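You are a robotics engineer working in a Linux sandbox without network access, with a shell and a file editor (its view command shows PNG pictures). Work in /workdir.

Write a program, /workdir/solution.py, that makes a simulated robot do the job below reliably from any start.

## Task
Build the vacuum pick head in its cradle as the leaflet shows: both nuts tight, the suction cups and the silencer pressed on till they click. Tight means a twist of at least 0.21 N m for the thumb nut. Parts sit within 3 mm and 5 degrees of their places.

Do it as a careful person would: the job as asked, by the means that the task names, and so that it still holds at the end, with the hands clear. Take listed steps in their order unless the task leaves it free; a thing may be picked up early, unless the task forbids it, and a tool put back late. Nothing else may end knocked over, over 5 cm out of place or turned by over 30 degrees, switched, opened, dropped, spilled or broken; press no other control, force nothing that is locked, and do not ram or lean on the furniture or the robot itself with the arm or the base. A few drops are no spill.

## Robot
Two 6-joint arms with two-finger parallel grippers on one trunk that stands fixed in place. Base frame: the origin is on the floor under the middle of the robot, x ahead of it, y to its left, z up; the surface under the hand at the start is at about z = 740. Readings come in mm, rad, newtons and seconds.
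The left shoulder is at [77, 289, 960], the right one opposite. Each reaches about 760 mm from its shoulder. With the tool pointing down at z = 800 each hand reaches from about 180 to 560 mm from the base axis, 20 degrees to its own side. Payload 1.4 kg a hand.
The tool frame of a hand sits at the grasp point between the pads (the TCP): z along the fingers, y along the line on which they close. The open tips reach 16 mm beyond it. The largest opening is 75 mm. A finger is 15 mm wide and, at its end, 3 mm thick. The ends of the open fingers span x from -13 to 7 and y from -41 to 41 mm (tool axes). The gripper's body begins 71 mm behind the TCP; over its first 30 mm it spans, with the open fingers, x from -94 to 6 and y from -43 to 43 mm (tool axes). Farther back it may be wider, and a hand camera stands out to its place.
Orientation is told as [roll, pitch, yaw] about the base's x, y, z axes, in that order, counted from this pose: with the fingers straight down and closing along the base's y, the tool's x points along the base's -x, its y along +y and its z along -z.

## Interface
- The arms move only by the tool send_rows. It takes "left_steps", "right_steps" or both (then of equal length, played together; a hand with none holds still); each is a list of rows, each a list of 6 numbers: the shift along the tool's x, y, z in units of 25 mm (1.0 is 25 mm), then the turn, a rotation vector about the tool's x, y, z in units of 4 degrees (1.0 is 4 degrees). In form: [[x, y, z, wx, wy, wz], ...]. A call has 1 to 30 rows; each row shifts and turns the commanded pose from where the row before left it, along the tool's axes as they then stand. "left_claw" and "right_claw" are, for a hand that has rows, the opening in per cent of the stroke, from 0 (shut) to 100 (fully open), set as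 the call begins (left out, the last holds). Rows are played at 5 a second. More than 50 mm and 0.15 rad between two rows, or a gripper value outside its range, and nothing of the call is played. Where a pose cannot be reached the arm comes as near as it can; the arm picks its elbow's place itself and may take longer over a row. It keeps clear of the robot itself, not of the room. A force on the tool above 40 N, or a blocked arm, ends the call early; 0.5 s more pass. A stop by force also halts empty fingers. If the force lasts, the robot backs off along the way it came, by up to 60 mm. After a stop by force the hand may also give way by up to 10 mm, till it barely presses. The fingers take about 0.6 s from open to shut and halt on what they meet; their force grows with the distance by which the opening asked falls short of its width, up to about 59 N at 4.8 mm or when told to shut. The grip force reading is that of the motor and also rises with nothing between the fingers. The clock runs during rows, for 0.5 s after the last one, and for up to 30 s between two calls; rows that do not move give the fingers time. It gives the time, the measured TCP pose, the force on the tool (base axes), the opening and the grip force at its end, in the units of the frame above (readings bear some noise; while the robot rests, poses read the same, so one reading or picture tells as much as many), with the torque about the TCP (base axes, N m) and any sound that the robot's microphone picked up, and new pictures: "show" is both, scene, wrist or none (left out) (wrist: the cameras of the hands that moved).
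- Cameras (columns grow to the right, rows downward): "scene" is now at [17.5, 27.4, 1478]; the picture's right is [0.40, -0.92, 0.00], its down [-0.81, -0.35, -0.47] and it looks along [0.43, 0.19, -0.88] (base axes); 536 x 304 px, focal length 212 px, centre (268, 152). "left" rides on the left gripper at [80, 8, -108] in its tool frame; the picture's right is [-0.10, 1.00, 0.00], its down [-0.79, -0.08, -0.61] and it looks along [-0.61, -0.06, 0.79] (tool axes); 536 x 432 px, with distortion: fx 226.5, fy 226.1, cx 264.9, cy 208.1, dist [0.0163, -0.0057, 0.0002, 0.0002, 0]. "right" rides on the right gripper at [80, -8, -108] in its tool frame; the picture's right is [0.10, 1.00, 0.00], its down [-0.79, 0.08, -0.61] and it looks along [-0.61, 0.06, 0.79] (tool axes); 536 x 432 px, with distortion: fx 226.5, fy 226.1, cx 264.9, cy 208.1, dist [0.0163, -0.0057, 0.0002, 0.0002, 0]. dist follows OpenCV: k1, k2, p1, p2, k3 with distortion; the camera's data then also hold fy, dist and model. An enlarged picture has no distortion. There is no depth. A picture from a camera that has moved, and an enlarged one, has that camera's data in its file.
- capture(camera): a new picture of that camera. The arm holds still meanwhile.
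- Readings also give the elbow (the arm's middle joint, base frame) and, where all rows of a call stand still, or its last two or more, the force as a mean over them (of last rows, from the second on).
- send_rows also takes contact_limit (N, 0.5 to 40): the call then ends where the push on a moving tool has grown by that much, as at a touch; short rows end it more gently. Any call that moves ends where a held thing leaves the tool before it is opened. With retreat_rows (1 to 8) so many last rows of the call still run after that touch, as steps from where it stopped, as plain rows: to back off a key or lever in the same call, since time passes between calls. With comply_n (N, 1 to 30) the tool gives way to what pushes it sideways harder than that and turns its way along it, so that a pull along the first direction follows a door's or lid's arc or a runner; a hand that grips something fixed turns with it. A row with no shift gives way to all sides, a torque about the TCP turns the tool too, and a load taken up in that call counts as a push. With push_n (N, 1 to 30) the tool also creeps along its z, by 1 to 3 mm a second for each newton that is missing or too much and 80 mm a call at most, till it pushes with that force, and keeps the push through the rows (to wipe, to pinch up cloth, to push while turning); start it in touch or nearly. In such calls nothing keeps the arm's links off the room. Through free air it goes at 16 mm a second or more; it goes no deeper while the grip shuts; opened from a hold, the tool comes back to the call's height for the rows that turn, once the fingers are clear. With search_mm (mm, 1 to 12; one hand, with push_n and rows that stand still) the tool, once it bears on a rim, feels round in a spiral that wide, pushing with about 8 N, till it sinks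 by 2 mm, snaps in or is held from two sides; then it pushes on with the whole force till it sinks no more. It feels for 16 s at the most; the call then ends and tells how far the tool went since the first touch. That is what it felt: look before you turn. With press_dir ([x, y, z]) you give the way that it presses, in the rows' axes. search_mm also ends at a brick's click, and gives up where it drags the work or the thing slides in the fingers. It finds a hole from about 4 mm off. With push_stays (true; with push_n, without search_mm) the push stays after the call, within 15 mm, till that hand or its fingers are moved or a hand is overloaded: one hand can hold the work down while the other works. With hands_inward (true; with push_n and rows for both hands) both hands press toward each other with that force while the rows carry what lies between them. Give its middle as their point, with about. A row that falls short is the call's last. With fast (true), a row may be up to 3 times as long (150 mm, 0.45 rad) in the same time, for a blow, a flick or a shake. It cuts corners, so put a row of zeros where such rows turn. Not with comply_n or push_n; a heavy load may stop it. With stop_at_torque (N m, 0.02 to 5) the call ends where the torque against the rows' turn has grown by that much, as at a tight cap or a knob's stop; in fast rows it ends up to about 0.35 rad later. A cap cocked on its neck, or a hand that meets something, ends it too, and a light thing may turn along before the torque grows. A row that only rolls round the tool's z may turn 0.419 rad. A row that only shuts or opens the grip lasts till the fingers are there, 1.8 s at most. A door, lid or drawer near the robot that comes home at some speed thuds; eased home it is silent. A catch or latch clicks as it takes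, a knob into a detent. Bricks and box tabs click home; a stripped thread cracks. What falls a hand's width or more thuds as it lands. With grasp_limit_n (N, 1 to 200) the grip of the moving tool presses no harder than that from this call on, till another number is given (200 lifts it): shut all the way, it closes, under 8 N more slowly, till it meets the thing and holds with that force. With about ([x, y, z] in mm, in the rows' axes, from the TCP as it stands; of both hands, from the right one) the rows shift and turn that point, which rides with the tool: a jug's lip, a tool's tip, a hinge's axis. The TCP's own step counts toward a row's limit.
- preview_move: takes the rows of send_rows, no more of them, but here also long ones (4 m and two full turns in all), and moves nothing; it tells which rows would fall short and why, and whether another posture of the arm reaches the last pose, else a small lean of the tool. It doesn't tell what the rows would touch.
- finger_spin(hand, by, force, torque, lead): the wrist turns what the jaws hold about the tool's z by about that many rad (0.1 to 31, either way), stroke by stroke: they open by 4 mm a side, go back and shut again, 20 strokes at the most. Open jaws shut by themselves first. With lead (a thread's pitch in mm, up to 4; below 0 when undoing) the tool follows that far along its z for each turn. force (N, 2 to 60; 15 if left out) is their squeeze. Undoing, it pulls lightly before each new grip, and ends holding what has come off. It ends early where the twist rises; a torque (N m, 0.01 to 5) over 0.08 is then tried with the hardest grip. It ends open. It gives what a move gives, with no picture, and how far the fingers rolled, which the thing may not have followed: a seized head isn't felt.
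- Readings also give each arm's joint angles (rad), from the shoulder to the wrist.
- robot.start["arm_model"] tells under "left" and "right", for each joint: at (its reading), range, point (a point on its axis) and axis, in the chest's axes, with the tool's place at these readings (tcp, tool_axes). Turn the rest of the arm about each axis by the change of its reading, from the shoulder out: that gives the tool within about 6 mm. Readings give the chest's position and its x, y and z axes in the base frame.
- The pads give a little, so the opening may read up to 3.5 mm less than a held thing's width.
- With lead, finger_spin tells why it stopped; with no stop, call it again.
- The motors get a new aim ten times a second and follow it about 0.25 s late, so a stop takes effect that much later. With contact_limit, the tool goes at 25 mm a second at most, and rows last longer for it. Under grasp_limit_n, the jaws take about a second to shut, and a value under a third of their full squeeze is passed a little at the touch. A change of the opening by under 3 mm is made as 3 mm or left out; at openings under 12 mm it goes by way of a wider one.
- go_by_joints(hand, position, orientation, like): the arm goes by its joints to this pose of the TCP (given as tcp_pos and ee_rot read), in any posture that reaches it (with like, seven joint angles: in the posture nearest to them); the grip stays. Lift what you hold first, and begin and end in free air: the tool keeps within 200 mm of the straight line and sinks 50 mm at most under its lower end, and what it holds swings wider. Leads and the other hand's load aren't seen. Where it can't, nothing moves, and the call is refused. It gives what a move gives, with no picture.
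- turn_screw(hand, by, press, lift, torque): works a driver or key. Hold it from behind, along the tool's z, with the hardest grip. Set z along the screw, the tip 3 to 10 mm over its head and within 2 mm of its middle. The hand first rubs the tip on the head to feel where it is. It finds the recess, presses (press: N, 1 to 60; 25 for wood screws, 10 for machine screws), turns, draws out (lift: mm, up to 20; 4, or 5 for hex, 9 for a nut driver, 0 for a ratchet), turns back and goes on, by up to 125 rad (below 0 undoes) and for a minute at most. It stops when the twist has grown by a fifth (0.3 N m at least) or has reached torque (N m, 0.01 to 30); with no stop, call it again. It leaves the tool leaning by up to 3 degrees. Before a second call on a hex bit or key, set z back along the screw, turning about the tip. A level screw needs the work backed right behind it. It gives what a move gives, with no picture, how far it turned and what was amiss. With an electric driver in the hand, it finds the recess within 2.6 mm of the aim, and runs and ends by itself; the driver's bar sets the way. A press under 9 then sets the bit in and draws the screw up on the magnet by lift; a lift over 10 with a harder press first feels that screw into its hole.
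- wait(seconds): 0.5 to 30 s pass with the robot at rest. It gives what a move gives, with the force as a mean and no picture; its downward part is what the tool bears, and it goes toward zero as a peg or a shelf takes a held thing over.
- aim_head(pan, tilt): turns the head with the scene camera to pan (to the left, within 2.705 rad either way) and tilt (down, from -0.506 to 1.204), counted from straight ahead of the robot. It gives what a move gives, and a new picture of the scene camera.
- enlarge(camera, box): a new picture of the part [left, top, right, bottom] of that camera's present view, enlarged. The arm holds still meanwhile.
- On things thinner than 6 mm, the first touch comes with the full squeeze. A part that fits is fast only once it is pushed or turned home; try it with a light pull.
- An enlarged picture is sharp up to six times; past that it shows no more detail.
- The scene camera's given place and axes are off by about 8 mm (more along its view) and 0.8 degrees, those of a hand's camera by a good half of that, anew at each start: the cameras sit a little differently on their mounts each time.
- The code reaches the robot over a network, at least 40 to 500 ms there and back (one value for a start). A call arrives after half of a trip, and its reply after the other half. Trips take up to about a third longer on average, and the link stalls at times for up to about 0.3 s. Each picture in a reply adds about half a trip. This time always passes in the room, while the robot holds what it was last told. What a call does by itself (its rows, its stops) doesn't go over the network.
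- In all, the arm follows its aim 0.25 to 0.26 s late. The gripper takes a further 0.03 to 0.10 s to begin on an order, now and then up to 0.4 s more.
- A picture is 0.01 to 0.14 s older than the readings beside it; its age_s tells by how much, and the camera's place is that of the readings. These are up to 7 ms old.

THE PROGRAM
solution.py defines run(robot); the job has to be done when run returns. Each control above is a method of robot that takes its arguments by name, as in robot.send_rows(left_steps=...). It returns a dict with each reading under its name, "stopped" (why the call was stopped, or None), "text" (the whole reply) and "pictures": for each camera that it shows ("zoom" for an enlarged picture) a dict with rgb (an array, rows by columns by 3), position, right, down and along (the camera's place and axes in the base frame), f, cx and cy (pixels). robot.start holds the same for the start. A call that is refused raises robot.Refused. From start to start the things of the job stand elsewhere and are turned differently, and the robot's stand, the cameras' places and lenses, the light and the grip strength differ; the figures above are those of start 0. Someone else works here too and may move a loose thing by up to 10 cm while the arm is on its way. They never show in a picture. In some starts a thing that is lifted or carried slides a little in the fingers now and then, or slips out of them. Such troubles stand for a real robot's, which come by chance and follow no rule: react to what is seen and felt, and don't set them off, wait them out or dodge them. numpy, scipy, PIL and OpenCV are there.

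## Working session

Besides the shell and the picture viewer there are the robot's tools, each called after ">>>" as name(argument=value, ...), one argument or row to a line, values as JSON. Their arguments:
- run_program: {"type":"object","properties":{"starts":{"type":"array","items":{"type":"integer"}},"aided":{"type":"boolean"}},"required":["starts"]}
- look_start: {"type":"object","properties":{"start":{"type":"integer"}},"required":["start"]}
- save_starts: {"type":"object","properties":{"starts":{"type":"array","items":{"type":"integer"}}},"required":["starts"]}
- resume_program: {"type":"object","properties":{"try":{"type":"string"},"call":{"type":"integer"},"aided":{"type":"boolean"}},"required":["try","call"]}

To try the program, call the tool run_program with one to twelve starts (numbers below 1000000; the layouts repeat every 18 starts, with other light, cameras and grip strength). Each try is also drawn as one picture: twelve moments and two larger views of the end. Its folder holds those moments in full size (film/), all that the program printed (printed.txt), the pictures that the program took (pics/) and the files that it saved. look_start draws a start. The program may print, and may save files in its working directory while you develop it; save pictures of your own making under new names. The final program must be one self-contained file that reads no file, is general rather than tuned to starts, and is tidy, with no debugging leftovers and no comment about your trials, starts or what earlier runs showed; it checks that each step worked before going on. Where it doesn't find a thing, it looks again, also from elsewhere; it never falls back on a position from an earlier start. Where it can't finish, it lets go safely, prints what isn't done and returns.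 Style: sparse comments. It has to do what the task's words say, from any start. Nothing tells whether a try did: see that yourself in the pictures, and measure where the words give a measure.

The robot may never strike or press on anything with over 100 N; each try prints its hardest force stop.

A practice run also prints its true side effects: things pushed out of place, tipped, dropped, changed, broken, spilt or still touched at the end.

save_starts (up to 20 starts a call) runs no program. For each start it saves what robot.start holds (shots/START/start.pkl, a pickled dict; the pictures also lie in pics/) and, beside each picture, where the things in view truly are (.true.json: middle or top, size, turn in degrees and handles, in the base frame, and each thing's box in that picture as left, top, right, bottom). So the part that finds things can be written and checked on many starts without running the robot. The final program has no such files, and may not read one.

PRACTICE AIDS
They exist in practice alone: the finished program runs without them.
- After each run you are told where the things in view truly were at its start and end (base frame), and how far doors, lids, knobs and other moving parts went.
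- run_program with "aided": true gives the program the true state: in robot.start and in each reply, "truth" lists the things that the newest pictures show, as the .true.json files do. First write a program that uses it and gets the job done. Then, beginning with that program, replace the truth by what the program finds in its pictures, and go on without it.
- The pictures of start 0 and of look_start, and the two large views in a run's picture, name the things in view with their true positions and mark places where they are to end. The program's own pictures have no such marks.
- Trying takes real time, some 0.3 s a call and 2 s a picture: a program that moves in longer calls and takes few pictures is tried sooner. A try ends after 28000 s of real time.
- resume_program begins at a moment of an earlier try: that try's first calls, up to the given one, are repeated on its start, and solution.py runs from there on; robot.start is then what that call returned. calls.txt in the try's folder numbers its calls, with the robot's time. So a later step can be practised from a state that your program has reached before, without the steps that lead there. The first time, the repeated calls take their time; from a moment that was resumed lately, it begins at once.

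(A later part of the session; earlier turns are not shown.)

```bash
cd /workdir && cat src/e_arm.py src/f_bench.py
```

```text
# ---------------------------------------------------------------- arms

STROKE = 75.0


class Failed(Exception):
    pass


def hand_parts(p, R, gap):
    fingers = [Thing("finger", p + R[:, 1] * s * gap / 2, R * [1, s, 1]) for s in (1, -1)]
    return fingers + [Thing("palm", p, R)]


def skin(shape, steps):
    """Points on a shape's surface, with a spacing for each solid."""
    points = [shape.corners]
    for v, step in zip(shape.solids, steps):
        for a, b, c in v[ConvexHull(v).simplices]:
            n = int(max(norm(b - a), norm(c - a), norm(c - b)) / step * 1.5) + 1
            w = lattice(range(n + 1), range(n + 1)) / n
            P = a + w[w.sum(1) <= 1] @ [b - a, c - a]
            points.append(P[np.unique((P / step).round(), axis=0, return_index=True)[1]])
    return np.vstack(points)


FINGER_SKIN = skin(SHAPES["finger"], (4, 7, 14))
BODY_SKIN = np.vstack([skin(SHAPES["palm"], (20, 40)), skin(SHAPES["camera"], (9, 12))])


def hand_skin(gap):
    finger = FINGER_SKIN + EY * gap / 2
    return np.vstack([finger, finger * [1, -1, 1], BODY_SKIN])


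class Arm:
    """One arm: its readings, its command, and a learnt model of where the hand truly is."""
    LAG = np.array([2.5, 11, 6, 6, 3.5, 4]) * 1e-3
    STIFFNESS = np.array([80, 80, 80, 10, 10, 10]) * 1e3

    def __init__(self, robot, side):
        self.robot, self.side = robot, side
        self.kin = Kinematics(side, robot.start["arm_model"][side]["range"])
        self.samples, self.weights = [], None
        self.held, self.grip, self.way, self.load = None, None, None, 0.0
        self.heard, self.stopped, self.nudged = "", None, False
        self.read(robot.start)
        self.command, self.sag = self.reading, np.zeros(6)
        view = View(robot.start["pictures"][side])
        self.lens = view
        self.mount = (view.p - self.reading[0]) @ self.reading[1], self.reading[1].T @ view.R

    def read(self, reply):
        side = self.side
        self.reading = (np.array(reply[side + "_tcp_pos"], float),
                        Rotation.from_euler("xyz", reply[side + "_ee_rot"]).as_matrix() @ DOWNWARD)
        self.q = self.kin.joints(*self.reading)
        self.gap = reply[side + "_finger_gap"]
        self.force, self.twist = np.array(reply[side + "_force"], float), reply[side + "_moment"][2]
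        self.heard += str(reply.get("heard") or "")

    def jacobian(self, q):
        p, R = self.kin.pose(q)
        moved, turned_ = self.kin.pose((q[:, None] + 1e-4 * np.eye(6)).reshape(-1, 6))
        spin = turn_of(turned_ @ np.repeat(R, 6, 0).transpose(0, 2, 1))
        return np.c_[moved - np.repeat(p, 6, 0), spin].reshape(-1, 6, 6).transpose(0, 2, 1) * 1e4

    def features(self, q):
        """How joint offsets and offsets of the hand and of the map would displace the hand, each by its spread."""
        (p, R), J = self.kin.pose(q), self.jacobian(q)
        F = np.zeros((len(q), 6, 19))
        F[:, :, :6] = J * 2.5 * DEG
        F[:, :3, 6:9], F[:, 3:, 9:12] = 8 * R, 1.5 * DEG * R
        F[:, :3, 12:15] = np.diag([10, 10, 8])
        F[:, :3, 15:18] = 6 * about(UP, -q[:, 0] * self.kin.mirror[1])
        F[:, :, 18] = J[:, :, 1] * norm(flat(p - self.kin.base))[:, None] / 400 * DEG
        return F

    def kernel(self, a, b):
        near = np.exp(-0.5 * (norm(a[:, None] - b) / 0.35) ** 2) + 0.3 * np.exp(-norm(a[:, None] - b) / 0.12)
        local = np.diag([1.2, 1.2, 1.2, 0.35 * DEG, 0.35 * DEG, 0.35 * DEG]) ** 2
        return self.features(a).reshape(-1, 19) @ self.features(b).reshape(-1, 19).T + np.kron(near, local)

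    def learn(self, palm, doubt):
        """Takes in where the hand was seen to be at the present reading."""
        error = np.r_[palm.p - self.reading[0], turn_of(palm.R @ self.reading[1].T)]
        self.samples = [s for s in self.samples if norm(s[0] - self.q) > 0.12][-40:] + [(self.q, error, doubt)]
        q, errors, doubts = (np.array(a) for a in zip(*self.samples))
        doubts[:-1] += np.diag([0.8] * 3 + [0.3 * DEG] * 3) ** 2
        self.weights = q, np.linalg.solve(self.kernel(q, q) + block_diag(*doubts), errors.ravel())
        self.carry()

    def error(self, q):
        if self.weights is None:
            return np.zeros(q.shape)
        return (self.kernel(q.reshape(-1, 6), self.weights[0]) @ self.weights[1]).reshape(q.shape)

    def pose(self, q=None):
        q = self.q if q is None else q
        (p, R), e = self.kin.pose(q), self.error(q)
        return p + e[..., :3], turn(e[..., 3:]) @ R

    def solve(self, p, R):
        """The joint readings at which the hand truly has this pose."""
        q = self.kin.joints(p, R)
        for _ in range(4 if q.size < 150 else 2):
            e = self.error(q)
            q = self.kin.joints(p - e[..., :3], turn(-e[..., 3:]) @ R)
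        return q

    @property
    def aim(self):
        return self.kin.joints(*self.command) - self.sag - self.strain(self.q, self.load * UP)[0]

    def rows(self, postures):
        rows = []
        for p, R in zip(*self.kin.pose(postures + self.sag + self.strain(postures, self.load * UP))):
            p0, R0 = self.command
            rows.append(np.r_[(p - p0) @ R0 / 25, turn_of(R0.T @ R) / (4 * DEG)].round(6).tolist())
            self.command = p, R
        return rows

    def lengths(self, way):
        """The steps between these postures, in rows."""
        p, R = self.kin.pose(way)
        return np.maximum(norm(np.diff(p, axis=0)) / 46, norm(turn_of(R[1:] @ R[:-1].transpose(0, 2, 1))) / 0.14)

    def paced(self, postures, speed=1.0):
        """Postures, one for each row, along the way from the command through these; it eases in and out."""
        way = np.vstack([np.linspace(a, b, 24) for a, b in chain([self.aim, *postures])])
        length = np.r_[0, np.cumsum(self.lengths(way) / speed + 1e-9)]
        for n in range(1, 400):
            k = np.arange(n)
            pace = np.minimum(1, 0.25 + 0.35 * np.minimum(k, n - 1 - k))
            if pace.sum() >= length[-1]:
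                break
        return list(np.stack([np.interp(np.cumsum(pace) / pace.sum() * length[-1], length, j) for j in way.T], 1))

    def take(self, reply):
        self.read(reply)
        self.stopped = reply["stopped"] or "would meet" in reply["text"] and "it would meet the robot"
        if self.stopped:
            self.command = self.reading
        self.carry()
        return reply

    def carry(self):
        if self.held is not None:
            p, R = self.pose()
            self.held.p, self.held.R = p + R @ self.grip[0], R @ self.grip[1]

    def hold(self, thing):
        p, R = self.pose()
        self.held, self.grip = thing, ((thing.p - p) @ R, R.T @ thing.R)

    def play(self, postures, gap=None, **options):
        if gap is not None:
            options[self.side + "_claw"] = float(np.clip(100 * gap / STROKE, 0, 100))
        way, self.nudged = np.array([self.aim, *postures]), False
        pieces = 1 + (self.lengths(way) / (3.1 if options.get("fast") else 1.04)).astype(int)
        postures = np.vstack([np.linspace(a, b, n + 1)[1:] for (a, b), n in zip(chain(way), pieces)])
        for k in range(0, len(postures), 30):
            before = self.command
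            try:
                reply = self.take(self.robot.send_rows(**{self.side + "_steps": self.rows(postures[k:k + 30])}, **options))
            except self.robot.Refused as refusal:
                self.command = before
                raise Failed(f"a move was refused: {refusal}")
            if self.held is not None and self.gap < 3:
                raise Failed(f"the {self.held.kind} slipped out of the fingers")
            if self.stopped:
                break

    def lead(self, step):
        """How far the command has to be ahead for the joints to make this step against their friction."""
        return self.LAG * np.clip(step / 0.002, -1, 1)

    def glide(self, postures, gap=None, **options):
        """A move through free air; what the arm falls short by beyond its friction is sag, and is made up for from then on."""
        before = self.q if len(postures) < 4 else postures[-4]
        gain = 0.6 if norm(postures[-1] - self.q) > 0.3 else 0.25
        self.play(postures, gap, **options)
        if self.stopped:
            raise Failed(f"the {self.side} arm was stopped: {self.stopped}")
        lead, moved = self.aim - self.q, self.q - before
        friction = np.where(np.abs(moved) > 0.003, lead + gain * (self.lead(moved) - lead), lead)
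        self.sag = np.clip(self.sag + lead - np.clip(friction, -1.4 * self.LAG, 1.4 * self.LAG), -0.04, 0.04)

    def line(self, p, R, pace):
        """Postures for a short way to this pose, pace mm a row; going down, it lines up first."""
        p0, R0 = self.pose()
        w = turn_of(R @ R0.T)
        n = int(np.ceil(max(norm(p - p0), 150 * norm(w)) / pace + 1e-6))
        f = np.r_[np.arange(1, n), [n - 0.25] * (n > 1), n][:, None] / n
        early = np.minimum(1, 2 * f) if p[2] < p0[2] else f
        q = self.solve(p0 + (f * UP + early * (1 - UP)) * (p - p0), turn(early * w) @ R0)
        return self.leading(q.clip(self.kin.low, self.kin.high))

    def leading(self, q):
        lead, postures = np.clip(self.aim - self.q, -self.LAG, self.LAG), []
        for a, b in chain([self.q, *q]):
            lead = np.clip(lead + 2 * self.lead(b - a), -self.LAG, self.LAG)
            postures.append(b + lead)
        return postures

    def reach(self, p, R, tolerance=1.0, lever=25.0, pace=8.0, tries=5, slack=1.0):
        """Goes straight to a pose and nudges the hand till the readings agree; the height counts less by slack."""
        goal = self.solve(p, R)
        if self.kin.margin(goal) < -0.01:
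            raise Failed(f"out of the {self.side} arm's reach")
        J = self.jacobian(goal[None])[0] * np.array([1, 1, 1 / slack, lever, lever, lever])[:, None]
        if norm(J @ (goal - self.q)) > 3 or norm(self.pose()[0] - p) > 5:
            self.glide(self.line(p, R, pace))
        aim = self.q
        for n in range(tries):
            miss = J @ (goal - self.q)
            if norm(miss) < tolerance:
                break
            step = np.linalg.solve(J.T @ J + 25 ** 2 * np.eye(6), J.T @ miss)
            aim = aim + step * (0.7 if n else 1)
            self.play([aim + self.lead(step), aim])
            self.nudged = True

    def fingers(self, gap, force=200):
        rest = self.aim if self.nudged else self.q
        self.play([rest] * (2 if gap else 3 if force > 60 else 6), gap, grasp_limit_n=force)

    def relax(self):
        if np.abs(self.aim - self.q).max() > 0.015:
            self.play(self.paced([self.q], 0.6))

    def strain(self, q, force):
        """How far the command has to lie from these postures for the tool to press with this force."""
        return (force[..., None] * self.jacobian(np.atleast_2d(q))[:, :3]).sum(1) / self.STIFFNESS

    def limbs(self):
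        q1, q2, q3, q4 = self.q[:4]
        out = about(UP, -q1) @ EX * self.kin.mirror
        p, parts = self.kin.base + self.kin.SHOULDER * out + self.error(self.q)[:3], []
        for kind, length, a in (("limb", self.kin.UPPER, q2), ("limb", self.kin.FORE, q2 + q3 + self.kin.KINK),
                                ("wrist", self.kin.LINK, q2 + q3 + q4)):
            way = np.sin(a) * out + np.cos(a) * UP
            parts.append(Thing(kind, p, swing(UP, way)))
            p = p + length * way
        return parts + [Thing("camera", *self.pose())]

    def view(self, picture):
        return self.anchored(View(picture), *self.pose())

    def anchored(self, view, p, R):
        view.p, view.R = p + R @ self.mount[0], R @ self.mount[1]
        return view

    def picture(self):
        return self.view(self.robot.capture(camera=self.side)["pictures"][self.side])

    def close_up(self, P, margin):
        """An enlarged picture of these points."""
        frame = framing(self.anchored(self.lens, *self.pose()), P, margin)
        return self.view(self.robot.enlarge(camera=self.side, box=frame)["pictures"]["zoom"])


def framing(view, P, margin):
    X = (np.reshape(P, (-1, 3)) - view.p) @ view.R
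    uv = view.centre + view.f * np.vstack([(X[:, :2] + m) / np.maximum(X[:, 2:], 20) for m in (margin, -margin)])
    half = view.size * np.clip((np.ptp(uv, axis=0) / view.size).max(), 1 / 6, 0.9) / 2
    middle = np.clip((uv.min(0) + uv.max(0)) / 2, half, view.size - half)
    return [int(v) for v in np.r_[middle - half, middle + half]]


# ---------------------------------------------------------------- the bench: map, looking and moving

class Bench:
    def __init__(self, robot):
        self.robot = robot
        self.arms = self.left, self.right = Arm(robot, "left"), Arm(robot, "right")
        self.things = [Thing("stand", [0, 0, 0])]
        self.built = []
        self.head = self.last = self.origin = None
        self.chance = np.random.default_rng(0)

    def all(self, *kinds):
        return [t for t in self.things if t.kind in kinds]

    def blockers(self):
        things = [t for t in self.things if t.kind != "mat"]
        return things + [part for a in self.arms for part in hand_parts(*a.pose(), a.gap)]

    def distance(self, P, ignore=(), limit=30.0):
        """Distance of points from everything on the bench, up to a limit."""
        d = np.minimum(P[:, 2] - TABLE, limit)
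        for t in self.things:
            if t in ignore:
                continue
            corners = t.corners
            i = np.flatnonzero(P[:, 2] < corners[:, 2].max() + limit)
            i = i[((P[i] > corners.min(0) - limit) & (P[i] < corners.max(0) + limit)).all(1)]
            if len(i):
                d[i] = np.minimum(d[i], t.shape.distance(t.local(P[i])))
            if t.kind == "stand":
                d = np.minimum(d, np.maximum(P[:, 0] - corners[:, 0].max(), P[:, 2] - corners[:, 2].min()))
            if t.kind == "basket":
                d = np.minimum(d, P[:, 1] - corners[:, 1].min() - 10)   # the wall runs along its far side
        return d

    def clearance(self, points, p, R, ignore=(), limit=30.0):
        """For each pose, the least distance of these points of the tool frame."""
        parts = np.array_split(np.arange(len(p)), len(p) // 100 + 1)
        return np.concatenate([self.distance((points @ R[i].transpose(0, 2, 1) + p[i, None]).reshape(-1, 3), ignore, limit)
                               .reshape(len(i), len(points)).min(1) for i in parts])

    def raised(self, arm, q, height, draw):
        """A posture with the hand lifted toward this height as far as the joints allow, drawn in if it is far out."""
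        p, R = arm.kin.pose(q)
        inward = unit(flat(arm.kin.base - p)) * (norm(flat(p - arm.kin.base)) > 400) + EX * (p[0] < 290)
        share, draws = lattice([1, 0.7, 0.4], [draw, draw + 0.4, draw + 1]).T[:, :, None]
        options = arm.kin.joints(p + max(height - p[2], 0) * share * (UP + draws * inward), R)
        return next(iter(options[arm.kin.margin(options) > 0.03]), q - np.eye(6)[1] * np.clip((height - p[2]) / 400, 0, 0.3))

    def route(self, arm, goal, gap):
        """Postures that lead to the goal well clear of everything."""
        points = hand_skin(max(gap or 0, arm.gap))
        if arm.held is not None:
            points = np.vstack([points, skin(arm.held.shape, (10,)) @ arm.grip[1].T + arm.grip[0]])
        p, R = arm.pose(np.array([arm.q, goal]))
        room = self.clearance(points, p, R, [arm.held])
        best = -12, None
        for height, draw in [(0, 0)] + [(h, d) for h in (820, 850, 880, 915, 950) for d in (0, 0.6)]:
            a, b = (self.raised(arm, q, height, draw) for q in (arm.q, goal))
            vias = [a, self.raised(arm, (a + b) / 2, height, 0), b, goal]
            at, turned_ = arm.pose(np.vstack([np.linspace(a, b, 3 + int(norm(b - a) / 0.05)) for a, b in chain([arm.q] + vias)]))
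            need = np.minimum(22, (room - 1 + 0.3 * norm(at[:, None] - p)).min(1))
            spare = (self.clearance(points, at, turned_, [arm.held]) - need).min()
            if spare > best[0]:
                best = spare, vias
            if spare >= 0:
                break
        if best[1] is None:
            raise Failed(f"no clear way for the {arm.side} arm")
        return best[1]

    def travel(self, arm, goal, gap=None, speed=1.0):
        if arm.kin.margin(goal) < -0.01:
            raise Failed(f"out of the {arm.side} arm's reach")
        arm.glide(arm.paced(self.route(arm, goal, gap), speed), gap)

    def together(self, goals):
        ways = [arm.paced([goal]) for arm, goal in zip(self.arms, goals)]
        n = max(map(len, ways))
        ways = [way + way[-1:] * (n - len(way)) for way in ways]
        for k in range(0, n, 30):
            reply = self.robot.send_rows(**{a.side + "_steps": a.rows(way[k:k + 30]) for a, way in zip(self.arms, ways)})
            for arm in self.arms:
                arm.take(reply)
            if reply["stopped"]:
                raise Failed(reply["stopped"])

    def calibrate(self, arm):
        """Finds the camera's place on the hand from the open fingertips."""
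        p, R = arm.pose()
        fingers = hand_parts(p, R, arm.gap)[:2]
        view = arm.close_up([f.world([0, 0, 6]) for f in fingers], 20)
        mount = Freedom([view], p, [6, 6, 6, 0.006, 0.006, 0.009], view.R)
        snap(view, fingers, [], mount, [16, 16, 20, 0, 0, 0], 1.3)
        if refine([view], fingers, [], [mount], 1.5, 5) < 0.6:
            raise Failed(f"the {arm.side} fingers were not seen")
        arm.mount = (view.p - p) @ R, R.T @ view.R

    def locate(self, arm):
        """Finds where the hand truly is by fitting the map to its camera's picture."""
        view = arm.picture()
        palm = Thing("palm", *arm.pose())
        step = max((view.p[2] - MAT) / 75, 1.5)
        best = 0.0, palm, None
        for wide in range(0 if arm.samples else 2, 9):
            p, R = palm.p + (wide > 2) * self.chance.normal(0, [12, 12, 5]), palm.R
            arm.anchored(view, p, R)
            hand = hand_parts(p, R, arm.gap) + ([arm.held.copy()] if arm.held is not None else [])
            blockers = hand + self.all("stand", "basket")
            marks = [t.copy() for t in self.things if t not in blockers and t is not arm.held
                     and (t.kind not in SMALL or view.shows(t.p, -40))]
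            compact = [t for t in marks if t.kind != "leaflet"]
            shift, twist = [(4, 0.025), (8, 0.05), (15, 0.1)][min(wide, 2)]
            free = Freedom([view] + hand, p, [shift] * 3 + [twist] * 3)
            if wide > 1:
                snap(view, compact, blockers, free, [0, 0, 0, 0.17, 0.17, 0.14], step * 1.3)
            if wide:
                snap(view, compact, blockers, free, [14, 14, 8, 0, 0, 0.04], step * 0.8)
            refine([view], compact, blockers, [free], step * 2.2, 5)
            slack = [Freedom([t], t.p, [4, 4, 2, 0.02, 0.01, 0.02] if t.kind == "leaflet" else [1, 1, 0.4, 0.002, 0.002, 0.004])
                     for t in marks if not any(t.p @ t.p == b.p @ b.p for b in self.built)]
            refine([view], marks, blockers, [free] + slack, step * 1.4, 4)
            seen = np.minimum([t.seen for t in marks], 80)
            score = seen @ [t.match for t in marks] / (seen.sum() + 10)
            if score > best[0]:
                best = score, hand[2], free.doubt
            if best[0] > (0.7 if arm.samples and wide > 1 else 0.8):
                break
        if best[0] > (0.62 if arm.samples else 0.68):
            arm.learn(*best[1:])
            self.all("stand")[0].p = flat(np.mean([error[:3] for a in self.arms for _, error, _ in a.samples], 0))
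        view.score = best[0]
        return arm.anchored(view, *arm.pose())

    def from_above(self, P, margin):
        """An enlarged picture of these points by the scene camera."""
        view = View(self.robot.enlarge(camera="scene", box=framing(self.head, P, margin))["pictures"]["zoom"])
        view.p, view.R, view.screens = self.head.p, self.head.R, self.left.limbs() + self.right.limbs()
        return view

    def parked(self, arm):
        return np.array([-0.25 if arm is self.left else 0.05, -0.1, 1.5, 0.5, np.pi / 2, 0])

    def park(self, arm):
        if norm(arm.q - self.parked(arm)) > 0.2:
            self.travel(arm, self.parked(arm))

    def use(self, arm):
        """Gets the other arm out of the way, and this one its bearings."""
        self.park(self.right if arm is self.left else self.left)
        anchor = self.all("cradle", "rack")[-(arm is self.right)].p
        for back in (0, 60, -60):
            if not arm.samples:
                p = np.array([np.clip(anchor[0] - 100, 300, 380) - back / 2, anchor[1] + 50 + back, 930])
                self.travel(arm, arm.kin.joints(p, about(EY, -0.1) @ DOWNWARD))
                self.locate(arm)
        if not arm.samples:
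            raise Failed(f"the {arm.side} hand did not find its bearings")
```

```bash
cd /workdir && cat exp.py; cat harness.py; cat mk.sh; cat ed.py; cat fk.sh; cat rep.sh; cat lr.sh
```

```text
class Abort(Exception):pass
def true(name):
    for l in ROBOT[0].log[:-5:-1]:
        for t in l[2].get('truth') or []:
            if t['name']==name:return t
class Dev(Job):
    fails=0;tried=0
    def recover(s,g):
        s.fails+=1
        if s.fails>7 or now()>2100:raise Abort()
        return Job.recover(s,g)
    def enter(s,arm,goal,depth):
        if goal.kind=='plate' and not s.tried:
            s.tried=1
            for n in range(10):
                if n%2==0:e=s.chance.normal(0,[1.1,1.1,.3])*(n>1)
                g=goal.copy();g.move(goal.R@flat(e),about(UP,e[2]*DEG),goal.p)
                steps=(s.rolled_in if n%2 else s.straight_in)(arm,g,ZERO,depth);o=goal.local(arm.held.p)
                s.work(arm,g,steps+[steps[-1][:2]+(-1.5*UP,)]);s.sight(arm,goal);h1=s.ends(arm.held,goal)[:,2];t1=true('clamp plate');t2=h2=None
                if h1.max()>23:
                    s.work(arm,g,s.twist_in(ZERO,depth,True));s.sight(arm,goal);h2=s.ends(arm.held,goal)[:,2];t2=true('clamp plate')
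                print('TRIAL','roll' if n%2 else 'flat',short(e),short(o[:2]),short(h1),t1 and t1['centre'][2]-812,short(h2),t2 and t2['centre'][2]-812,now())
                s.back_off(arm,18);s.hover(arm,goal,(depth+17)*UP,tolerance=1.6)
        return Job.enter(s,arm,goal,depth)
def run(robot):
    traces();harness(robot,lambda r:Dev(r).build())


import pickle,time,traceback,sys,io,base64,zlib
np.set_printoptions(suppress=True,linewidth=200,precision=2)
class Logged:
    def __init__(s,r):s.r=r;s.start=r.start;s.Refused=r.Refused;s.log=[None]
    def __getattr__(s,name):
        def call(**k):
            try:r=getattr(s.r,name)(**k)
            except s.Refused as e:s.log.append((name,k,str(e)));raise
            d=dict(r);d['pictures']={c:{a:b for a,b in p.items() if a!='rgb'} for c,p in (r.get('pictures') or {}).items()}
            s.log.append((name,k,d));return r
        return call
class Pk(pickle.Pickler):
    def persistent_id(s,o):
        if isinstance(o,Logged):return 'robot'
        if type(o).__name__=='function' and '<' in o.__qualname__:return 'Cnp'
        if isinstance(o,np.ndarray) and o.size>100000:return 'Cnp'
        if isinstance(o,Shape):return 'S'+[k for k,v in SHAPES.items() if v is o][0]
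        if isinstance(o,type) and globals().get(o.__name__) is o and o.__name__ not in('Rotation','ConvexHull'):return 'C'+o.__name__
def dumps(o):
    f=io.BytesIO();Pk(f).dump(o);return f.getvalue()
def loads(b,robot):
    u=pickle.Unpickler(io.BytesIO(b));u.persistent_load=lambda k:robot if k=='robot' else SHAPES[k[1:]] if k[0]=='S' else globals()[k[1:]]
    return u.load()
SNAPS=[];DEPTH=[0];ROBOT=[None];T0=time.time()
def short(x):
    if isinstance(x,(float,np.floating)):return f'{x:.2f}'
    if isinstance(x,(tuple,list)):return '('+' '.join(map(short,x[:6]))+')'
    if isinstance(x,Thing):return f'{x.kind}{x.p.round(1).tolist()}'.replace(' ','')+(f'/{np.degrees(np.arccos(min(1,x.axis[2]))):.1f}' if x.axis[2]<.9999 else '')
    if isinstance(x,Arm):return x.side[0].upper()
    if isinstance(x,View):return f'v{getattr(x,"score",0):.2f}'
    if isinstance(x,Grip):return f'g{x.pitch}'
    if isinstance(x,np.ndarray):return str(x.round(1).tolist()).replace(' ','') if x.size<7 else 'R'
    return '' if x is None or isinstance(x,dict) else str(x)[:40]
def trace(cls,name,snap=False,extra=None):
    f=getattr(cls,name)
    def g(self,*a,**k):
        n=len(ROBOT[0].log);t=time.process_time()
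        if snap and not any(isinstance(x,View) for x in a):SNAPS.append((name,n,dumps((self,a,k))))
        DEPTH[0]+=1;r='!'
        try:r=f(self,*a,**k);return r
        except Exception as e:r='!'+str(e);raise
        finally:
            DEPTH[0]-=1;t=time.process_time()-t
            try:x=extra(self,*a) if extra else ''
            except Exception:x='?'
            print(' '*DEPTH[0]+f'{n}-{len(ROBOT[0].log)-1}',name,short(a) if name not in('sight','work','reach','locate','inspect','examine','scan','check','seated','enter','feed','press','bring','fetch','register') else '','->',r if isinstance(r,str) else short(r),x,f'{t:.0f}s' if t>2 else '',flush=True)
    setattr(cls,name,g)
def text(k=-1):
    return ROBOT[0].log[k][2]['text']
def extra_text():
    return ' | '.join(l for l in text().split('\n') if not l.startswith(('right','left','chest','head','truth','t:','stops so')))[:400]
def harness(robot,f):
    ROBOT[0]=r=Logged(robot)
    try:f(r)
    except Exception:traceback.print_exc(file=sys.stdout)
    pickle.dump((r.log,SNAPS),open('log.pkl','wb'));print('real',round(time.time()-T0),'cpu',round(time.process_time()));print(' '*3000)
def traces():
    for n in('locate','look','pick','bring','enter','feed','press','lay_bar','tighten','check','seated','put_down','next_move','fetch','attempt','search','scan','stayed','put_back','recover','survey','travel'):trace(Job,n,n!='survey',(lambda s,a,t:f'{t.match:.2f}') if n=='look' else (lambda s,*a:f't={now()}') if n in('attempt','survey') else None)
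    trace(Job,'register',True,lambda s,g:short([s.work_seen[0].local(t.p)[:2] for t in s.work_seen[1:3]])+short([t.match for t in s.work_seen]))
    trace(Job,'examine',True,lambda s,*a:short(s.things[-3:]))
    trace(Job,'inspect',True,lambda s,a:f'{a.held.match:.2f} grip {short(a.grip[0])} {short(a.grip[1][:2,2]*57.3)}')
    trace(Job,'sight',True,lambda s,a,g,*_:f'off {short(g.local(a.held.p))} tilt {short(a.held.axis@g.R[:,:2]*57.3)} grip {short(a.grip[0])} {short(a.grip[1][:2,2]*57.3)}')
    trace(Job,'work',False,lambda s,a,g,*_:f'off {short(g.local(a.held.p))} F {short(a.force)} '+extra_text())
    trace(Arm,'reach',False,lambda s,p,R,*a:short(s.pose()[0]-p))
    trace(Arm,'fingers',False,lambda s,*a:s.gap)
def now():return [l[2]['t'] for l in ROBOT[0].log[1:] if isinstance(l[2],dict) and 't' in l[2]][-1]
cat /workdir/src/*.py /workdir/harness.py /workdir/${1:-exp.py} > /workdir/solution.py; python -m py_compile /workdir/solution.py
import re
def sub(f,a,b):
    f=[x for x in __import__('glob').glob('/workdir/src/*.py') if x.split('/')[-1][0]==f][0] if len(f)==1 else f
    s=open(f).read();assert s.count(a)==1,(f,a,s.count(a));open(f,'w').write(s.replace(a,b))
def fn(f,name,new):
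    """replace def name (method or function) by new text"""
    f=[x for x in __import__('glob').glob('/workdir/src/*.py') if x.split('/')[-1][0]==f][0] if len(f)==1 else f
    s=open(f).read();m=list(re.finditer(r'^( *)def '+name+r'\(.*\n(?:(?:\1 +.*)?\n)*',s,re.M));assert len(m)==1,(name,len(m));m=m[0]
    body=m.group(0);tail=body[len(body.rstrip('\n')):]
    open(f,'w').write(s[:m.start()]+(new.strip('\n')+tail if new.strip() else '')+s[m.end():])
export OMP_NUM_THREADS=1; (timeout 560 python fake.py $1 > tmp/f1.txt 2>&1 &  timeout 560 python fake.py $2 > tmp/f2.txt 2>&1; wait); cat tmp/f1.txt tmp/f2.txt | grep -v "stroke\|torque" | sed -E 's/ [LR]-?[0-3]?0\([0-3]\)//g; s/ >\[[-0-9,]*\]\([0-2]\)/ >/g'
for d in runs/$1_start*; do echo "== ${d#*start} $(grep '^real' $d/printed.txt)"; awk '/^ *[0-9]+-[0-9]+/{split($1,a,"-");n=a[2]} /^[a-zS]/&&!/^real/{printf "%s:%s; ",n,$0} /Error|Traceback/{print}' $d/printed.txt | sed 's/the //g' | cut -c1-900; echo; done
# lr.sh run a b [exclude]
W=${W:-150} sh lg.sh $1 '1,9000' "examine|locate${4:+|$4}" | awk -F'[ -]+' -v a=$2 -v b=$3 '{n=($1==""?$2:$1); if(n+0>0)m=n+0} (m>=a&&m<=b)' | sed -E 's/^ *([0-9]+)-[0-9]+/\1/'
```

```bash
cd /workdir && cat t67.py; cat t71.py; cat t72.py; cat dev.py; cat fake.py
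```

```text
from dev import *
Z={'stem':821,'cartridge':810,'silencer':838,'cup':849,'nut':824,'bar':798,'manifold':796,'plate':812}
kinds=sys.argv[1].split(',');R={}
for d in sorted(glob.glob('runs/025*')):
    L,S=runlog(d);cr=np.array([t['centre'] for t in truth(int(d.split('start')[1])) if 'cradle' in t['name']][0])
    for nm,n,_ in S:
        if nm!='check':continue
        j,a,k=snapat(d,nm,n);arm,th,goal=a[:3]
        if th.kind not in kinds:continue
        off=flat(j.built[0].p-cr);tt=None
        for m in range(n,n-4,-1):
            for t in L[m][2].get('truth') or []:
                if NAMES.get(t['name'])==th.kind and norm(flat(t['centre']+off-goal.p))<15 and tt is None:tt=t['centre'][2]-Z[th.kind]
        if tt is None:continue
        ang=angle_between(arm.anchored(arm.lens,*arm.pose()).p-goal.middle,UP)/DEG
        h=j.check(*a[:3],range(0,13,2) if th.kind in('stem','cartridge') else range(0,19,2) if th.kind=='nut' else (0,))
        R.setdefault((th.kind,arm.held is not None),[]).append((d[-2:],n,round(ang),tt,h,th.match))
for k,v in R.items():
    e=np.array([x[4]-x[3] for x in v if x[4] is not None])
    print(k,len(v),'none',len(v)-len(e),'err %.2f sd %.2f'%(e.mean(),e.std()),'match %.2f min %.2f'%(np.mean([x[5] for x in v]),min(x[5] for x in v)))
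    print('    ',' '.join(f'{x[0]}:{x[1]} a{x[2]} t{x[3]:.0f} h{short(x[4])} m{x[5]:.2f};' for x in v if x[4] is None or abs(x[4]-x[3])>2 or x[3]>2 and k[0]!='nut'))
from dev import *
ims=[]
for d in sorted(glob.glob('runs/025*')):
    L,S=runlog(d);cr=np.array([t['centre'] for t in truth(int(d.split('start')[1])) if 'cradle' in t['name']][0])
    for nm,n,_ in S:
        if nm!='seated':continue
        j,a,k=snapat(d,nm,n)
        if a[1].kind!='filter':continue
        off=flat(j.built[0].p-cr)
        tt=[(t['centre'][2],t['tilt']) for t in L[n][2]['truth'] if 'filter' in t['name'] and norm(flat(t['centre']+off-a[2].p))<15]
        if not tt or tt[0][0]>793 or len(ims)<3:print(d[-2:],n,tt);ims.append(label(cv2.resize(np.array(Image.open(picfile(d,L,n)).convert('RGB')),None,fx=.6,fy=.6),d[-2:]+f' {n}'))
grid(ims,5)
from dev import *
import re
for s in sys.argv[1:]:
    d=glob.glob('runs/'+s.replace('_','_start'))[0];L,S=runlog(d);T=open(d+'/printed.txt').read()
    a=[x[1] for x in S if x[0]=='attempt'][11];b=([x[1] for x in S if x[0]=='attempt']+[len(L)])[12]
    if 'TRIAL' in T:a=int(re.findall(r'(\d+)-\d+ sight[^\n]*\nTRIAL',T)[-1])
    print(s);last=None
    for m in re.finditer(r'^ *(\d+)-(\d+) (sight|work) +-> \S+ off (\S+) (?:tilt|F) (\S+)',T,re.M):
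        n=int(m[1])
        if not a<n<b:continue
        if m[3]=='sight':j,(arm,g,*_),_=snapat(d,'sight',n)
        if m[3]=='work' or last=='work':pass
        tr={}
        for k in (int(m[2]),n):tr.update({t['name']:t for t in L[k][2].get('truth') or []})
        x=''
        if 'clamp plate' in tr and 'carrier bar' in tr:
            P,B=tr['clamp plate'],tr['carrier bar'];o=(np.array(P['centre'])-B['centre'])@g.R;o[2]=P['centre'][2]-812
            x=f"true {short(o)} yaw {(P['yaw']-B['yaw']+90)%180-90:.0f} tilt {P['tilt']} stems {[t['tilt'] for t in L[n][2]['truth'] if 'stem' in t['name']]}"
        line=f'{n} {m[3][0]} {m[4]} {m[5]} {x}'
        if m[3]=='work' and last=='sight' and held:print(held)
        if m[3]=='work' or last=='work':print(line[:len(line)-len(x)*(m[3]=='work')]);held=None
        else:held=line
        last=m[3]
import glob,json,pickle,sys,time,os
from PIL import Image
for _f in sorted(glob.glob('/workdir/src/[a-z]_*.py')): exec(compile(open(_f).read(),_f,'exec'))
np.set_printoptions(suppress=True,linewidth=200,precision=3)
def picture(f):
    f=f[:-4] if f.endswith('.png') else f
    d=json.load(open(f+'.json'));d['rgb']=np.array(Image.open(f+'.png').convert('RGB'));return d
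def load(f): return View(picture(f))
def rpy(r): return Rotation.from_euler('xyz',r).as_matrix()@DOWNWARD
def draw(view,things,blockers=(),k=1,spacing=4,col=(255,0,255)):
    im=cv2.resize(view.rgb,None,fx=k,fy=k,interpolation=cv2.INTER_CUBIC if k>=1 else cv2.INTER_AREA)
    if things:
      for u,v in view.project(outline(view,things,blockers,spacing/k)[0]): cv2.circle(im,(int(((u+.5)*k-.5)*16),int(((v+.5)*k-.5)*16)),7,col,-1,cv2.LINE_AA,4)
    return im
def grid(ims,cols,out='tmp/a.png'):
    h=max(i.shape[0] for i in ims);w=max(i.shape[1] for i in ims);W=np.zeros((h*((len(ims)+cols-1)//cols),w*cols,3),np.uint8)
    for k,i in enumerate(ims):W[k//cols*h:k//cols*h+i.shape[0],k%cols*w:k%cols*w+i.shape[1]]=i
    Image.fromarray(W).save(out)
def label(im,s):
    im=np.ascontiguousarray(im);cv2.putText(im,str(s),(4,16),0,0.55,(255,0,0),2);return im
def truth(s):
    th={}
    for c in ['scene','left','right']:
        for t in json.load(open(f'shots/{s%18}/pics/000_{c}.true.json'))['things']: th[(t['name'],tuple(t['centre']))]=t
    return list(th.values())
NAMES={'build cradle':'cradle','carrier bar':'bar','vacuum manifold':'manifold','clamp plate':'plate','bronze filter':'filter','cup stem':'stem','venturi cartridge':'cartridge','suction cup':'cup','thumb nut':'nut','silencer':'silencer'}
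def rundir(s): return sorted(glob.glob(f'runs/*_start{s}'))[-1]
def fitshape(kind,make,x,cases,iters=4,reach=0.8,free=None,prior=0.5,quiet=False):
    """cases: (views,things,blockers,freedom_maker). Joint fit of shape parameters with poses eliminated."""
    x=np.array(x,float);free=list(range(len(x))) if free is None else free
    for it in range(iters):
        S=make(x);Sd=[make(x+1e-4*np.eye(len(x))[k]) for k in free];SHAPES[kind]=S;n=len(free);A=np.eye(n)*prior;b=np.zeros(n);ms=[]
        for views,things,blockers,fr in cases:
            for t in things:t.shape=SHAPES[t.kind]
            F=fr() if callable(fr) else fr
            ms.append(refine(views,things,blockers,F,reach,2));Js=[];es=[]
            for v in views:
                for t in things:
                    eye=t.local(v.p);P0,T=t.shape.edges(eye);P=t.world(P0);i=unhidden(v,P,list(things)+list(blockers));i=i[norm(T[i])>0]
                    if not len(i):continue
                    P=P[i];T=T[i]@t.R.T;uv,nn=normals(v,P,unit(T));sc=np.median(v.scale(P));L=max(2,reach*sc);s,g=nearest_edges(v,uv,nn,L)
                    G=np.stack([((v.project(P+0.01*e)-uv)*nn).sum(1)*100 for e in np.eye(3)],1);J=np.zeros((len(P),n))
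                    if t.kind==kind:
                        for k,Sk in enumerate(Sd):
                            Q=Sk.edges(eye)[0]
                            if len(Q)==len(P0):J[:,k]=(((Q-P0)[i]@t.R.T)*G).sum(1)*1e4
                    J=np.hstack([J]+[((t in f.members)-(v in f.members))*np.c_[G,np.cross(P-f.centre,G)]@f.basis for f in F])
                    w=np.sqrt(g/(g+4)*(g>1.5)*np.minimum(1,norm(T)*sc/3))/(1+(s/(0.5*L))**2)/np.hypot(.6,.25*sc);Js.append(J*w[:,None]);es.append(s*w)
            if not Js:continue
            J=np.vstack(Js);e=np.concatenate(es);H=J.T@J;h=J.T@e;h[n:]-=np.concatenate([f.used for f in F]);K=H[:n,n:]@np.linalg.inv(H[n:,n:]+np.eye(len(h)-n))
            A+=H[:n,:n]-K@H[n:,:n];b+=h[:n]-K@h[n:]
        x[free]+=np.linalg.solve(A,b)
    SHAPES[kind]=make(x)
    for c in cases:
        for t in c[1]:t.shape=SHAPES[t.kind]
    if not quiet:print(kind,x.round(2).tolist(),'sd',np.sqrt(np.diag(np.linalg.inv(A))).round(2),'match',np.round([np.min(ms),np.mean(ms)],2))
    return x
def mosaic_of(d):
    d=d+'/pics/';sc=sorted(glob.glob(d+'*_scene.png'))
    sc=[f for f in sc if all(os.path.exists(d+f"{int(f.split('/')[-1][:3])+k:03d}_zoom.png") for k in range(1,10))][0]
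    n=int(sc.split('/')[-1][:3]);w=load(sc)
    return w,stitch(w,[load(d+f'{n+k:03d}_zoom') for k in range(1,10)],(170,-560),(900,760))
exec(open('/workdir/harness.py').read());np.set_printoptions(precision=3)
def runlog(d):
    L,S=pickle.load(open(d+'/log.pkl','rb'));return L,S
class Replay:
    class Refused(Exception):pass
    def __init__(s,d,L,n):s.d=d;s.L=L;s.n=n;s.views=[]
    def __getattr__(s,name):
        def call(**k):
            nm,_,r=s.L[s.n];assert nm==name,(s.n,nm,name);r=dict(r)
            r['pictures']={c:dict(p,rgb=np.array(Image.open(picfile(s.d,s.L,s.n)).convert('RGB'))) for c,p in r['pictures'].items()};s.n+=1;return r
        return call
def picfile(d,L,n):
    F=[f for f in sorted(glob.glob(d+'/pics/*.png'),key=lambda f:int(f.split('/')[-1].split('_')[0])) if '/000_' not in f]
    return F[sum(len(l[2]['pictures']) for l in L[1:n] if isinstance(l[2],dict))]
def snapat(d,name,n,LS={}):
    if d not in LS:LS[d]=runlog(d)
    L,S=LS[d];r=Replay(d,L,n)
    return loads([s for s in S if s[0]==name and s[1]==n][-1][2],r)
def joints_log(d,side='left'):
    """[(n,name,t,rows(cmd joints),q)]"""
    L,S=runlog(d);s=int(d.split('start')[1]);st=None;out=[]
    nm,n0,_=S[0];a=getattr(snapat(d,nm,n0)[0],side);p,R=a.command;kin=a.kin
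    for n in range(n0,len(L)):
        nm,k,r=L[n]
        if not isinstance(r,dict):continue
        C=[]
        for x in np.array(k.get(side+'_steps',[])):p,R=p+R@x[:3]*25,R@turn(x[3:]*4*DEG);C.append(kin.joints(p,R))
        if side+'_tcp_pos' in r:
            P=np.array(r[side+'_tcp_pos']),rpy(r[side+'_ee_rot'])
            if 'now the measured' in r['text'] and C:p,R=P
            out.append((n,nm,r['t'],np.array(C or [kin.joints(p,R)]),kin.joints(*P),len(C),r))
    return out
Dev=Job
from dev import *
import __main__
def layout(s):
    B=[Thing(*x) for x in pickle.load(open(f'tmp/fix{s}.pkl','rb'))];T=truth(s)
    off=flat([b for b in B if b.kind=='cradle'][0].p-np.array([t['centre'] for t in T if t['name']=='build cradle'][0]))
    lea=[b for b in B if b.kind=='leaflet'][0]
    for k in('View','Thing','Shape'):setattr(__main__,k,globals()[k])
    M=pickle.load(open(f'tmp/map{s+18}.pkl','rb'))[2];o2=flat([b for b in B if b.kind=='cradle'][0].p-[b for b in M if b.kind=='cradle'][0].p)
    for t in T:
        k=NAMES[t['name']]
        if k in LONG:continue
        c=np.array(t['centre'])+off
        if t['tilt']<5:B.append(Thing(k,np.r_[c[:2],t['foot_top_z'][0]]));continue
        m=[x for x in M if x.kind==k and norm(x.middle+o2-c)<15 and x.axis[2]<.9]
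        d=unit(flat(m[0].axis)) if m else lea.R[:,1] if t['tilt']<85 else about(UP,(t['yaw']+90)*DEG)@EX
        B.append(posed(k,c,d*np.sin(t['tilt']*DEG)+UP*np.cos(t['tilt']*DEG)))
    B+=[Thing(x.kind,x.p+o2,x.R) for x in M if x.kind in('nut','silencer')]
    B+=[Thing(x.kind,x.p+o2,x.R) for x in M if x.kind=='cup' and all(norm(b.p-x.p-o2)>15 for b in B if b.kind=='cup')]
    return B
Arm.LAG=np.full(6,1e-6)
class Fake:
    class Refused(Exception):pass
    def __init__(s,n):
        s.start=pickle.load(open(f'shots/{n}/start.pkl','rb'));s.r=dict(s.start);s.t=0;s.job=None;s.n=0
        s.pose={a:(np.array(s.r[a+'_tcp_pos']),rpy(s.r[a+'_ee_rot'])) for a in('left','right')}
    def send_rows(s,**k):
        for a in('left','right'):
            if a+'_steps' not in k:continue
            p,R=s.pose[a];rows=np.array(k[a+'_steps']);assert 0<len(rows)<=30;f=3 if k.get('fast') else 1
            if not np.isfinite(rows).all() or norm(rows[:,:3]).max()*25>50*f or norm(rows[:,3:]).max()*4*DEG>.15*f:print('   REFUSED',norm(rows[:,:3]).max()*25,norm(rows[:,3:]).max()*4*DEG,[x.name for x in traceback.extract_stack()][-6:-1]);raise s.Refused('long')
            for r in rows:p,R=p+R@r[:3]*25,R@turn(r[3:]*4*DEG)
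            s.pose[a]=p,R;arm=getattr(s.job,a);q=arm.kin.joints(p,R);p,R=arm.kin.pose(q-arm.strain(q,arm.load*UP)[0])
            s.r[a+'_tcp_pos']=p;s.r[a+'_ee_rot']=Rotation.from_matrix(R@DOWNWARD).as_euler('xyz')
            if a+'_claw' in k:s.r[a+'_finger_gap']=k[a+'_claw']*.75 or s.width
            s.n+=bool(k.get('fast'));s.r[a+'_moment']=[0,0,.6*(s.n%12==11 or s.n%12==0)]
        s.t+=.2*len(rows)+.9;s.r.update(t=s.t,heard="");return dict(s.r)
class Blind(Job):
    def tick(s,n=1):s.robot.r.t+=n*1.5
    def locate(s,a):a.samples=[1];s.tick()
    def look(s,a,t):s.tick();return True
    def inspect(s,a):s.tick()
    def register(s,g):pass
    def sight(s,a,g,f=0,rigid=0):s.tick();return 1
    def check(s,a,t,g,r=0):s.tick();return 0
    def seated(s,a,t,g):t.p,t.R=g.p,g.R;return True
    def clicked(s,a):return False
    def enter(s,a,g,d):s.work(a,g,(s.rolled_in if g.kind=="plate" else s.straight_in)(a,g,ZERO,d))
    def lay_bar(s,a,g):s.hover(a,g,ZERO)
    def press(s,a,g,d):s.enter(a,g,d);s.feed(a,g)
    def pick(s,a,t,g):
        s.robot.r.width=g.width;OUT.append(f'{a.side[0].upper()}{g.pitch}({s.stance(a,t,g)[0]:.0f})'+'*'*(s.caution<.5));Job.pick(s,a,t,g)
    def put_down(s,a,pl):OUT.append(f'>{pl.p[:2].round().astype(int).tolist()}{"" if pl.upright else "ly"}({s.stance(a,pl,a.way,True)[0]:.0f})'.replace(' ',''));Job.put_down(s,a,pl)
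    def sweep(s,a,n,g):r=Job.sweep(s,a,n,g);OUT.append(f'sw{len(r[0])}');return r
    def search(s,k,n=None):OUT.append('new');s.things.append(Thing(k,s.free_spots(s.arms)[0]))
OUT=[]
def play(n):
    f=Fake(n);ROBOT[0]=r=Logged(f);f.job=b=Blind(r);b.things=layout(n);b.built=b.all('cradle');cr=b.built[0];b.together([b.parked(a) for a in b.arms]);t0=time.process_time();OUT.clear()
    for kind,places,z,rim,_ in STEPS:
        OUT.append('| '+kind[:3])
        for x in places:
            g=Thing(kind,cr.world([x,0,z]),cr.R)
            try:a=b.mount(g,rim-z);b.finish(a,b.last,g)
            except Failed as e:
                OUT.append(f'!!{e} {short(b.last)}');t=b.last;t.p,t.R=g.p,g.R;b.built.append(t)
                for a in b.arms:a.held=None;a.load=0
                b.together([b.parked(a) for a in b.arms])
    print(n,{k:b.missing(k) for k in SMALL if b.missing(k)} or '',' '.join(OUT),f'sim {f.t:.0f} cpu {time.process_time()-t0:.0f}',flush=True);return b
if __name__=='__main__':
    _p=print
    def print(*a,**k):
        if not(a and str(a[0]).strip() in('stroke','torque')):_p(*a,**k)
    for n in sys.argv[1:]:play(int(n))
```

```bash
cd /workdir && for d in runs/025_start*; do echo == $d; grep -h "torque" $d/printed.txt | cut -c1-70 | awk '{printf "%s/%s/%s ", $2,$3,$4} END{print ""}'; done; ls runs/025_start73; grep -h "stroke" runs/025_start73/printed.txt | cut -c1-170 | head -40
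```

```text
== runs/025_start73
10/0.56/-0.02 0.06/0.023/0.28 0.105/0.055/0.3 0.147/0.096/0.33 0.183/0.135/0.39 0.21/0.149/0.44 0.23/0.18/0.51 16/1.19/-0.1 0.06/0.037/0.21 0.12/0.091/0.36 0.155/0.12/0.45 0.175/0.156/0.35 0.212/0.179/0.36 0.247/0.207/0.44 0.268/0.245/0.49 
== runs/025_start74
10/0.88/-0.14 0.06/0.014/0.26 0.112/0.055/0.36 0.147/0.084/0.39 0.177/0.109/0.41 0.203/0.132/0.41 0.23/0.165/0.4 0.258/0.189/0.47 0.278/0.209/0.46 0.298/0.228/0.47 0.318/0.245/0.47 0.338/0.261/0.47 0.358/0.287/0.47 0.378/0.302/0.49 10/1.01/-0.11 0.06/0.023/0.21 0.115/0.065/0.43 0.135/0.087/0.32 0.172/0.12/0.34 0.205/0.153/0.41 0.227/0.171/0.43 0.247/0.189/0.44 0.267/0.199/0.5 
== runs/025_start75
10/0.73/-0.11 0.06/0.035/-0.02 0.12/0.083/0.17 0.18/0.116/0.38 0.208/0.15/0.44 0.228/0.162/0.44 0.248/0.182/0.46 14/0.91/-0.11 0.06/0.046/0.09 0.12/0.102/0.12 0.18/0.148/0.34 0.218/0.181/0.36 0.253/0.208/0.45 0.273/0.235/0.46 0.293/0.25/0.45 0.313/0.271/0.45 0.333/0.291/0.56 
== runs/025_start78

== runs/025_start80
10/1.24/-0.02 0.06/0.014/0.29 0.105/0.047/0.43 0.127/0.068/0.44 0.147/0.088/0.55 10/-0.11/-0.03 0.06/0.016/0.24 0.112/0.061/0.34 0.147/0.091/0.38 0.175/0.121/0.4 0.2/0.139/0.48 
== runs/025_start81
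10/0.62/0.04 0.06/0.015/0.26 0.107/0.052/0.37 0.135/0.081/0.39 0.16/0.099/0.42 0.18/0.111/0.45 10/-1.73/-0.12 0.06/0.021/0.24 0.112/0.063/0.33 0.148/0.102/0.38 0.177/0.125/0.4 0.202/0.141/0.42 0.223/0.162/0.44 0.243/0.181/0.47 
== runs/025_start83
36/1.10/-0.09 0.06/0.024/0.23 0.118/0.082/0.26 0.172/0.131/0.37 0.207/0.16/0.35 0.245/0.199/0.42 0.272/0.229/0.42 0.298/0.257/0.45 0.32/0.272/0.63 10/1.48/-0.23 0.06/0.044/0.03 0.12/0.095/0.14 0.18/0.129/0.26 0.23/0.172/0.37 0.262/0.205/0.42 0.285/0.223/0.37 0.317/0.255/0.41 0.342/0.271/0.45 0.362/0.292/0.46 
== runs/025_start84

== runs/025_start86

== runs/025_start89
10/-0.10/-0.1 0.06/0.015/0.33 0.098/0.04/0.4 0.125/0.071/0.42 0.148/0.084/0.39 0.177/0.106/0.46 10/0.31/-0.03 0.06/0.025/0.28 0.108/0.068/0.26 0.16/0.112/0.32 0.202/0.166/0.22 0.26/0.232/0.14 0.32/0.302/0.05 0.38/0.343/0.25 0.433/0.383/0.37 0.467/0.414/0.35 0.503/0.449/0.4 11/0.17/-0.02 0.06/0.009/0.35 0.097/0.035/0.47 0.117/0.048/0.49 
calls.txt
film
film.png
log.pkl
pics
printed.txt
solution.py
   stroke 0 7.98 0.1 29.3 12 [-0.7,-0.4,-2.2] [1.9,2.2,-0.6] 1341.7 
   stroke 1 7.30 0.08 27.5 12 [-0.4,-0.0,-2.6] [6.0,5.7,-0.1] 1358.1 
   stroke 2 6.47 0.11 29.5 12 [-0.6,0.5,-2.3] [4.3,4.8,0.2] 1369.9 
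   stroke 3 5.72 0.07 27.5 12 [-0.9,0.1,-0.5] [3.4,4.0,0.4] 1382.0 
   stroke 4 5.03 0.08 29.3 12 [-1.3,0.9,-0.1] [3.2,4.2,-0.1] 1393.8 
   stroke 5 4.23 0.13 29.0 12 [-1.2,0.6,0.3] [2.9,4.1,-0.6] 1404.9 
   stroke 6 3.47 0.11 27.5 12 [-1.1,0.7,0.9] [2.5,4.0,0.6] 1416.0 
   stroke 7 2.82 0.09 29.3 12 [-1.5,0.9,0.4] [5.0,6.2,0.2] 1427.7 
   stroke 8 2.01 0.07 28.6 12 [0.0,-0.8,0.4] [5.6,6.4,-0.7] 1438.8 
   stroke 9 1.28 0.03 27.9 12 [-0.6,0.0,-0.8] [3.5,3.7,0.1] 1450.0 
   stroke 10 0.56 -0.02 28.3 7 [1.3,-1.8,0.6] [-3.8,-3.8,0.2] 1461.0 stopped in row 8 (right hand): the torque grew by the amount asked; the commanded pose is 
   stroke 0 8.30 0.12 29.3 8 [1.3,-2.8,-2.1] [-8.6,1.0,-0.1] 1657.1 
   stroke 1 7.93 0.06 27.5 8 [1.0,-3.2,-1.7] [-13.4,1.2,0.7] 1667.0 
   stroke 2 7.50 0.11 27.5 8 [0.6,0.1,-1.6] [-10.3,1.9,-0.3] 1679.5 
   stroke 3 7.05 0.13 27.9 8 [0.8,-1.2,-2.1] [-8.7,0.9,0.1] 1690.1 
   stroke 4 6.61 0.12 28.4 8 [1.2,-0.7,0.5] [0.7,-0.6,0.0] 1700.8 
   stroke 5 6.11 0.09 29.0 8 [0.7,-0.3,-0.7] [-10.9,2.5,0.0] 1711.0 
   stroke 6 5.65 0.09 29.2 8 [1.0,-0.0,1.0] [-11.8,1.6,0.2] 1721.7 
   stroke 7 5.22 0.07 29.5 8 [0.9,-0.9,0.6] [-3.7,0.1,0.2] 1731.6 
   stroke 8 4.75 0.09 29.5 8 [1.0,-1.0,0.5] [-8.1,1.5,-0.5] 1741.8 
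   stroke 9 4.30 0.11 29.2 8 [1.1,-0.6,1.1] [-12.5,2.3,0.4] 1752.6 
   stroke 10 3.89 0.11 28.3 8 [0.9,-0.9,-1.7] [-10.0,1.4,-1.1] 1762.9 
   stroke 11 3.42 0.14 27.5 8 [1.2,-1.1,0.6] [-11.2,2.7,0.4] 1772.8 
   stroke 12 2.98 0.09 28.1 8 [1.0,-1.4,-0.7] [-13.3,2.3,-0.2] 1783.9 
   stroke 13 2.54 0.12 28.4 8 [1.3,-1.4,-1.2] [-10.6,0.5,-0.1] 1793.7 
   stroke 14 2.03 0.14 29.0 8 [1.4,-0.0,-2.0] [-8.1,1.4,0.3] 1804.9 
   stroke 15 1.64 0.15 29.3 8 [1.5,-0.9,0.1] [-12.6,2.2,-0.1] 1815.6 
   stroke 16 1.19 -0.1 29.3 6 [3.0,-3.1,1.5] [5.5,-1.6,1.2] 1825.3 stopped in row 8 (left hand): the torque grew by the amount asked; the commanded pose is n
```

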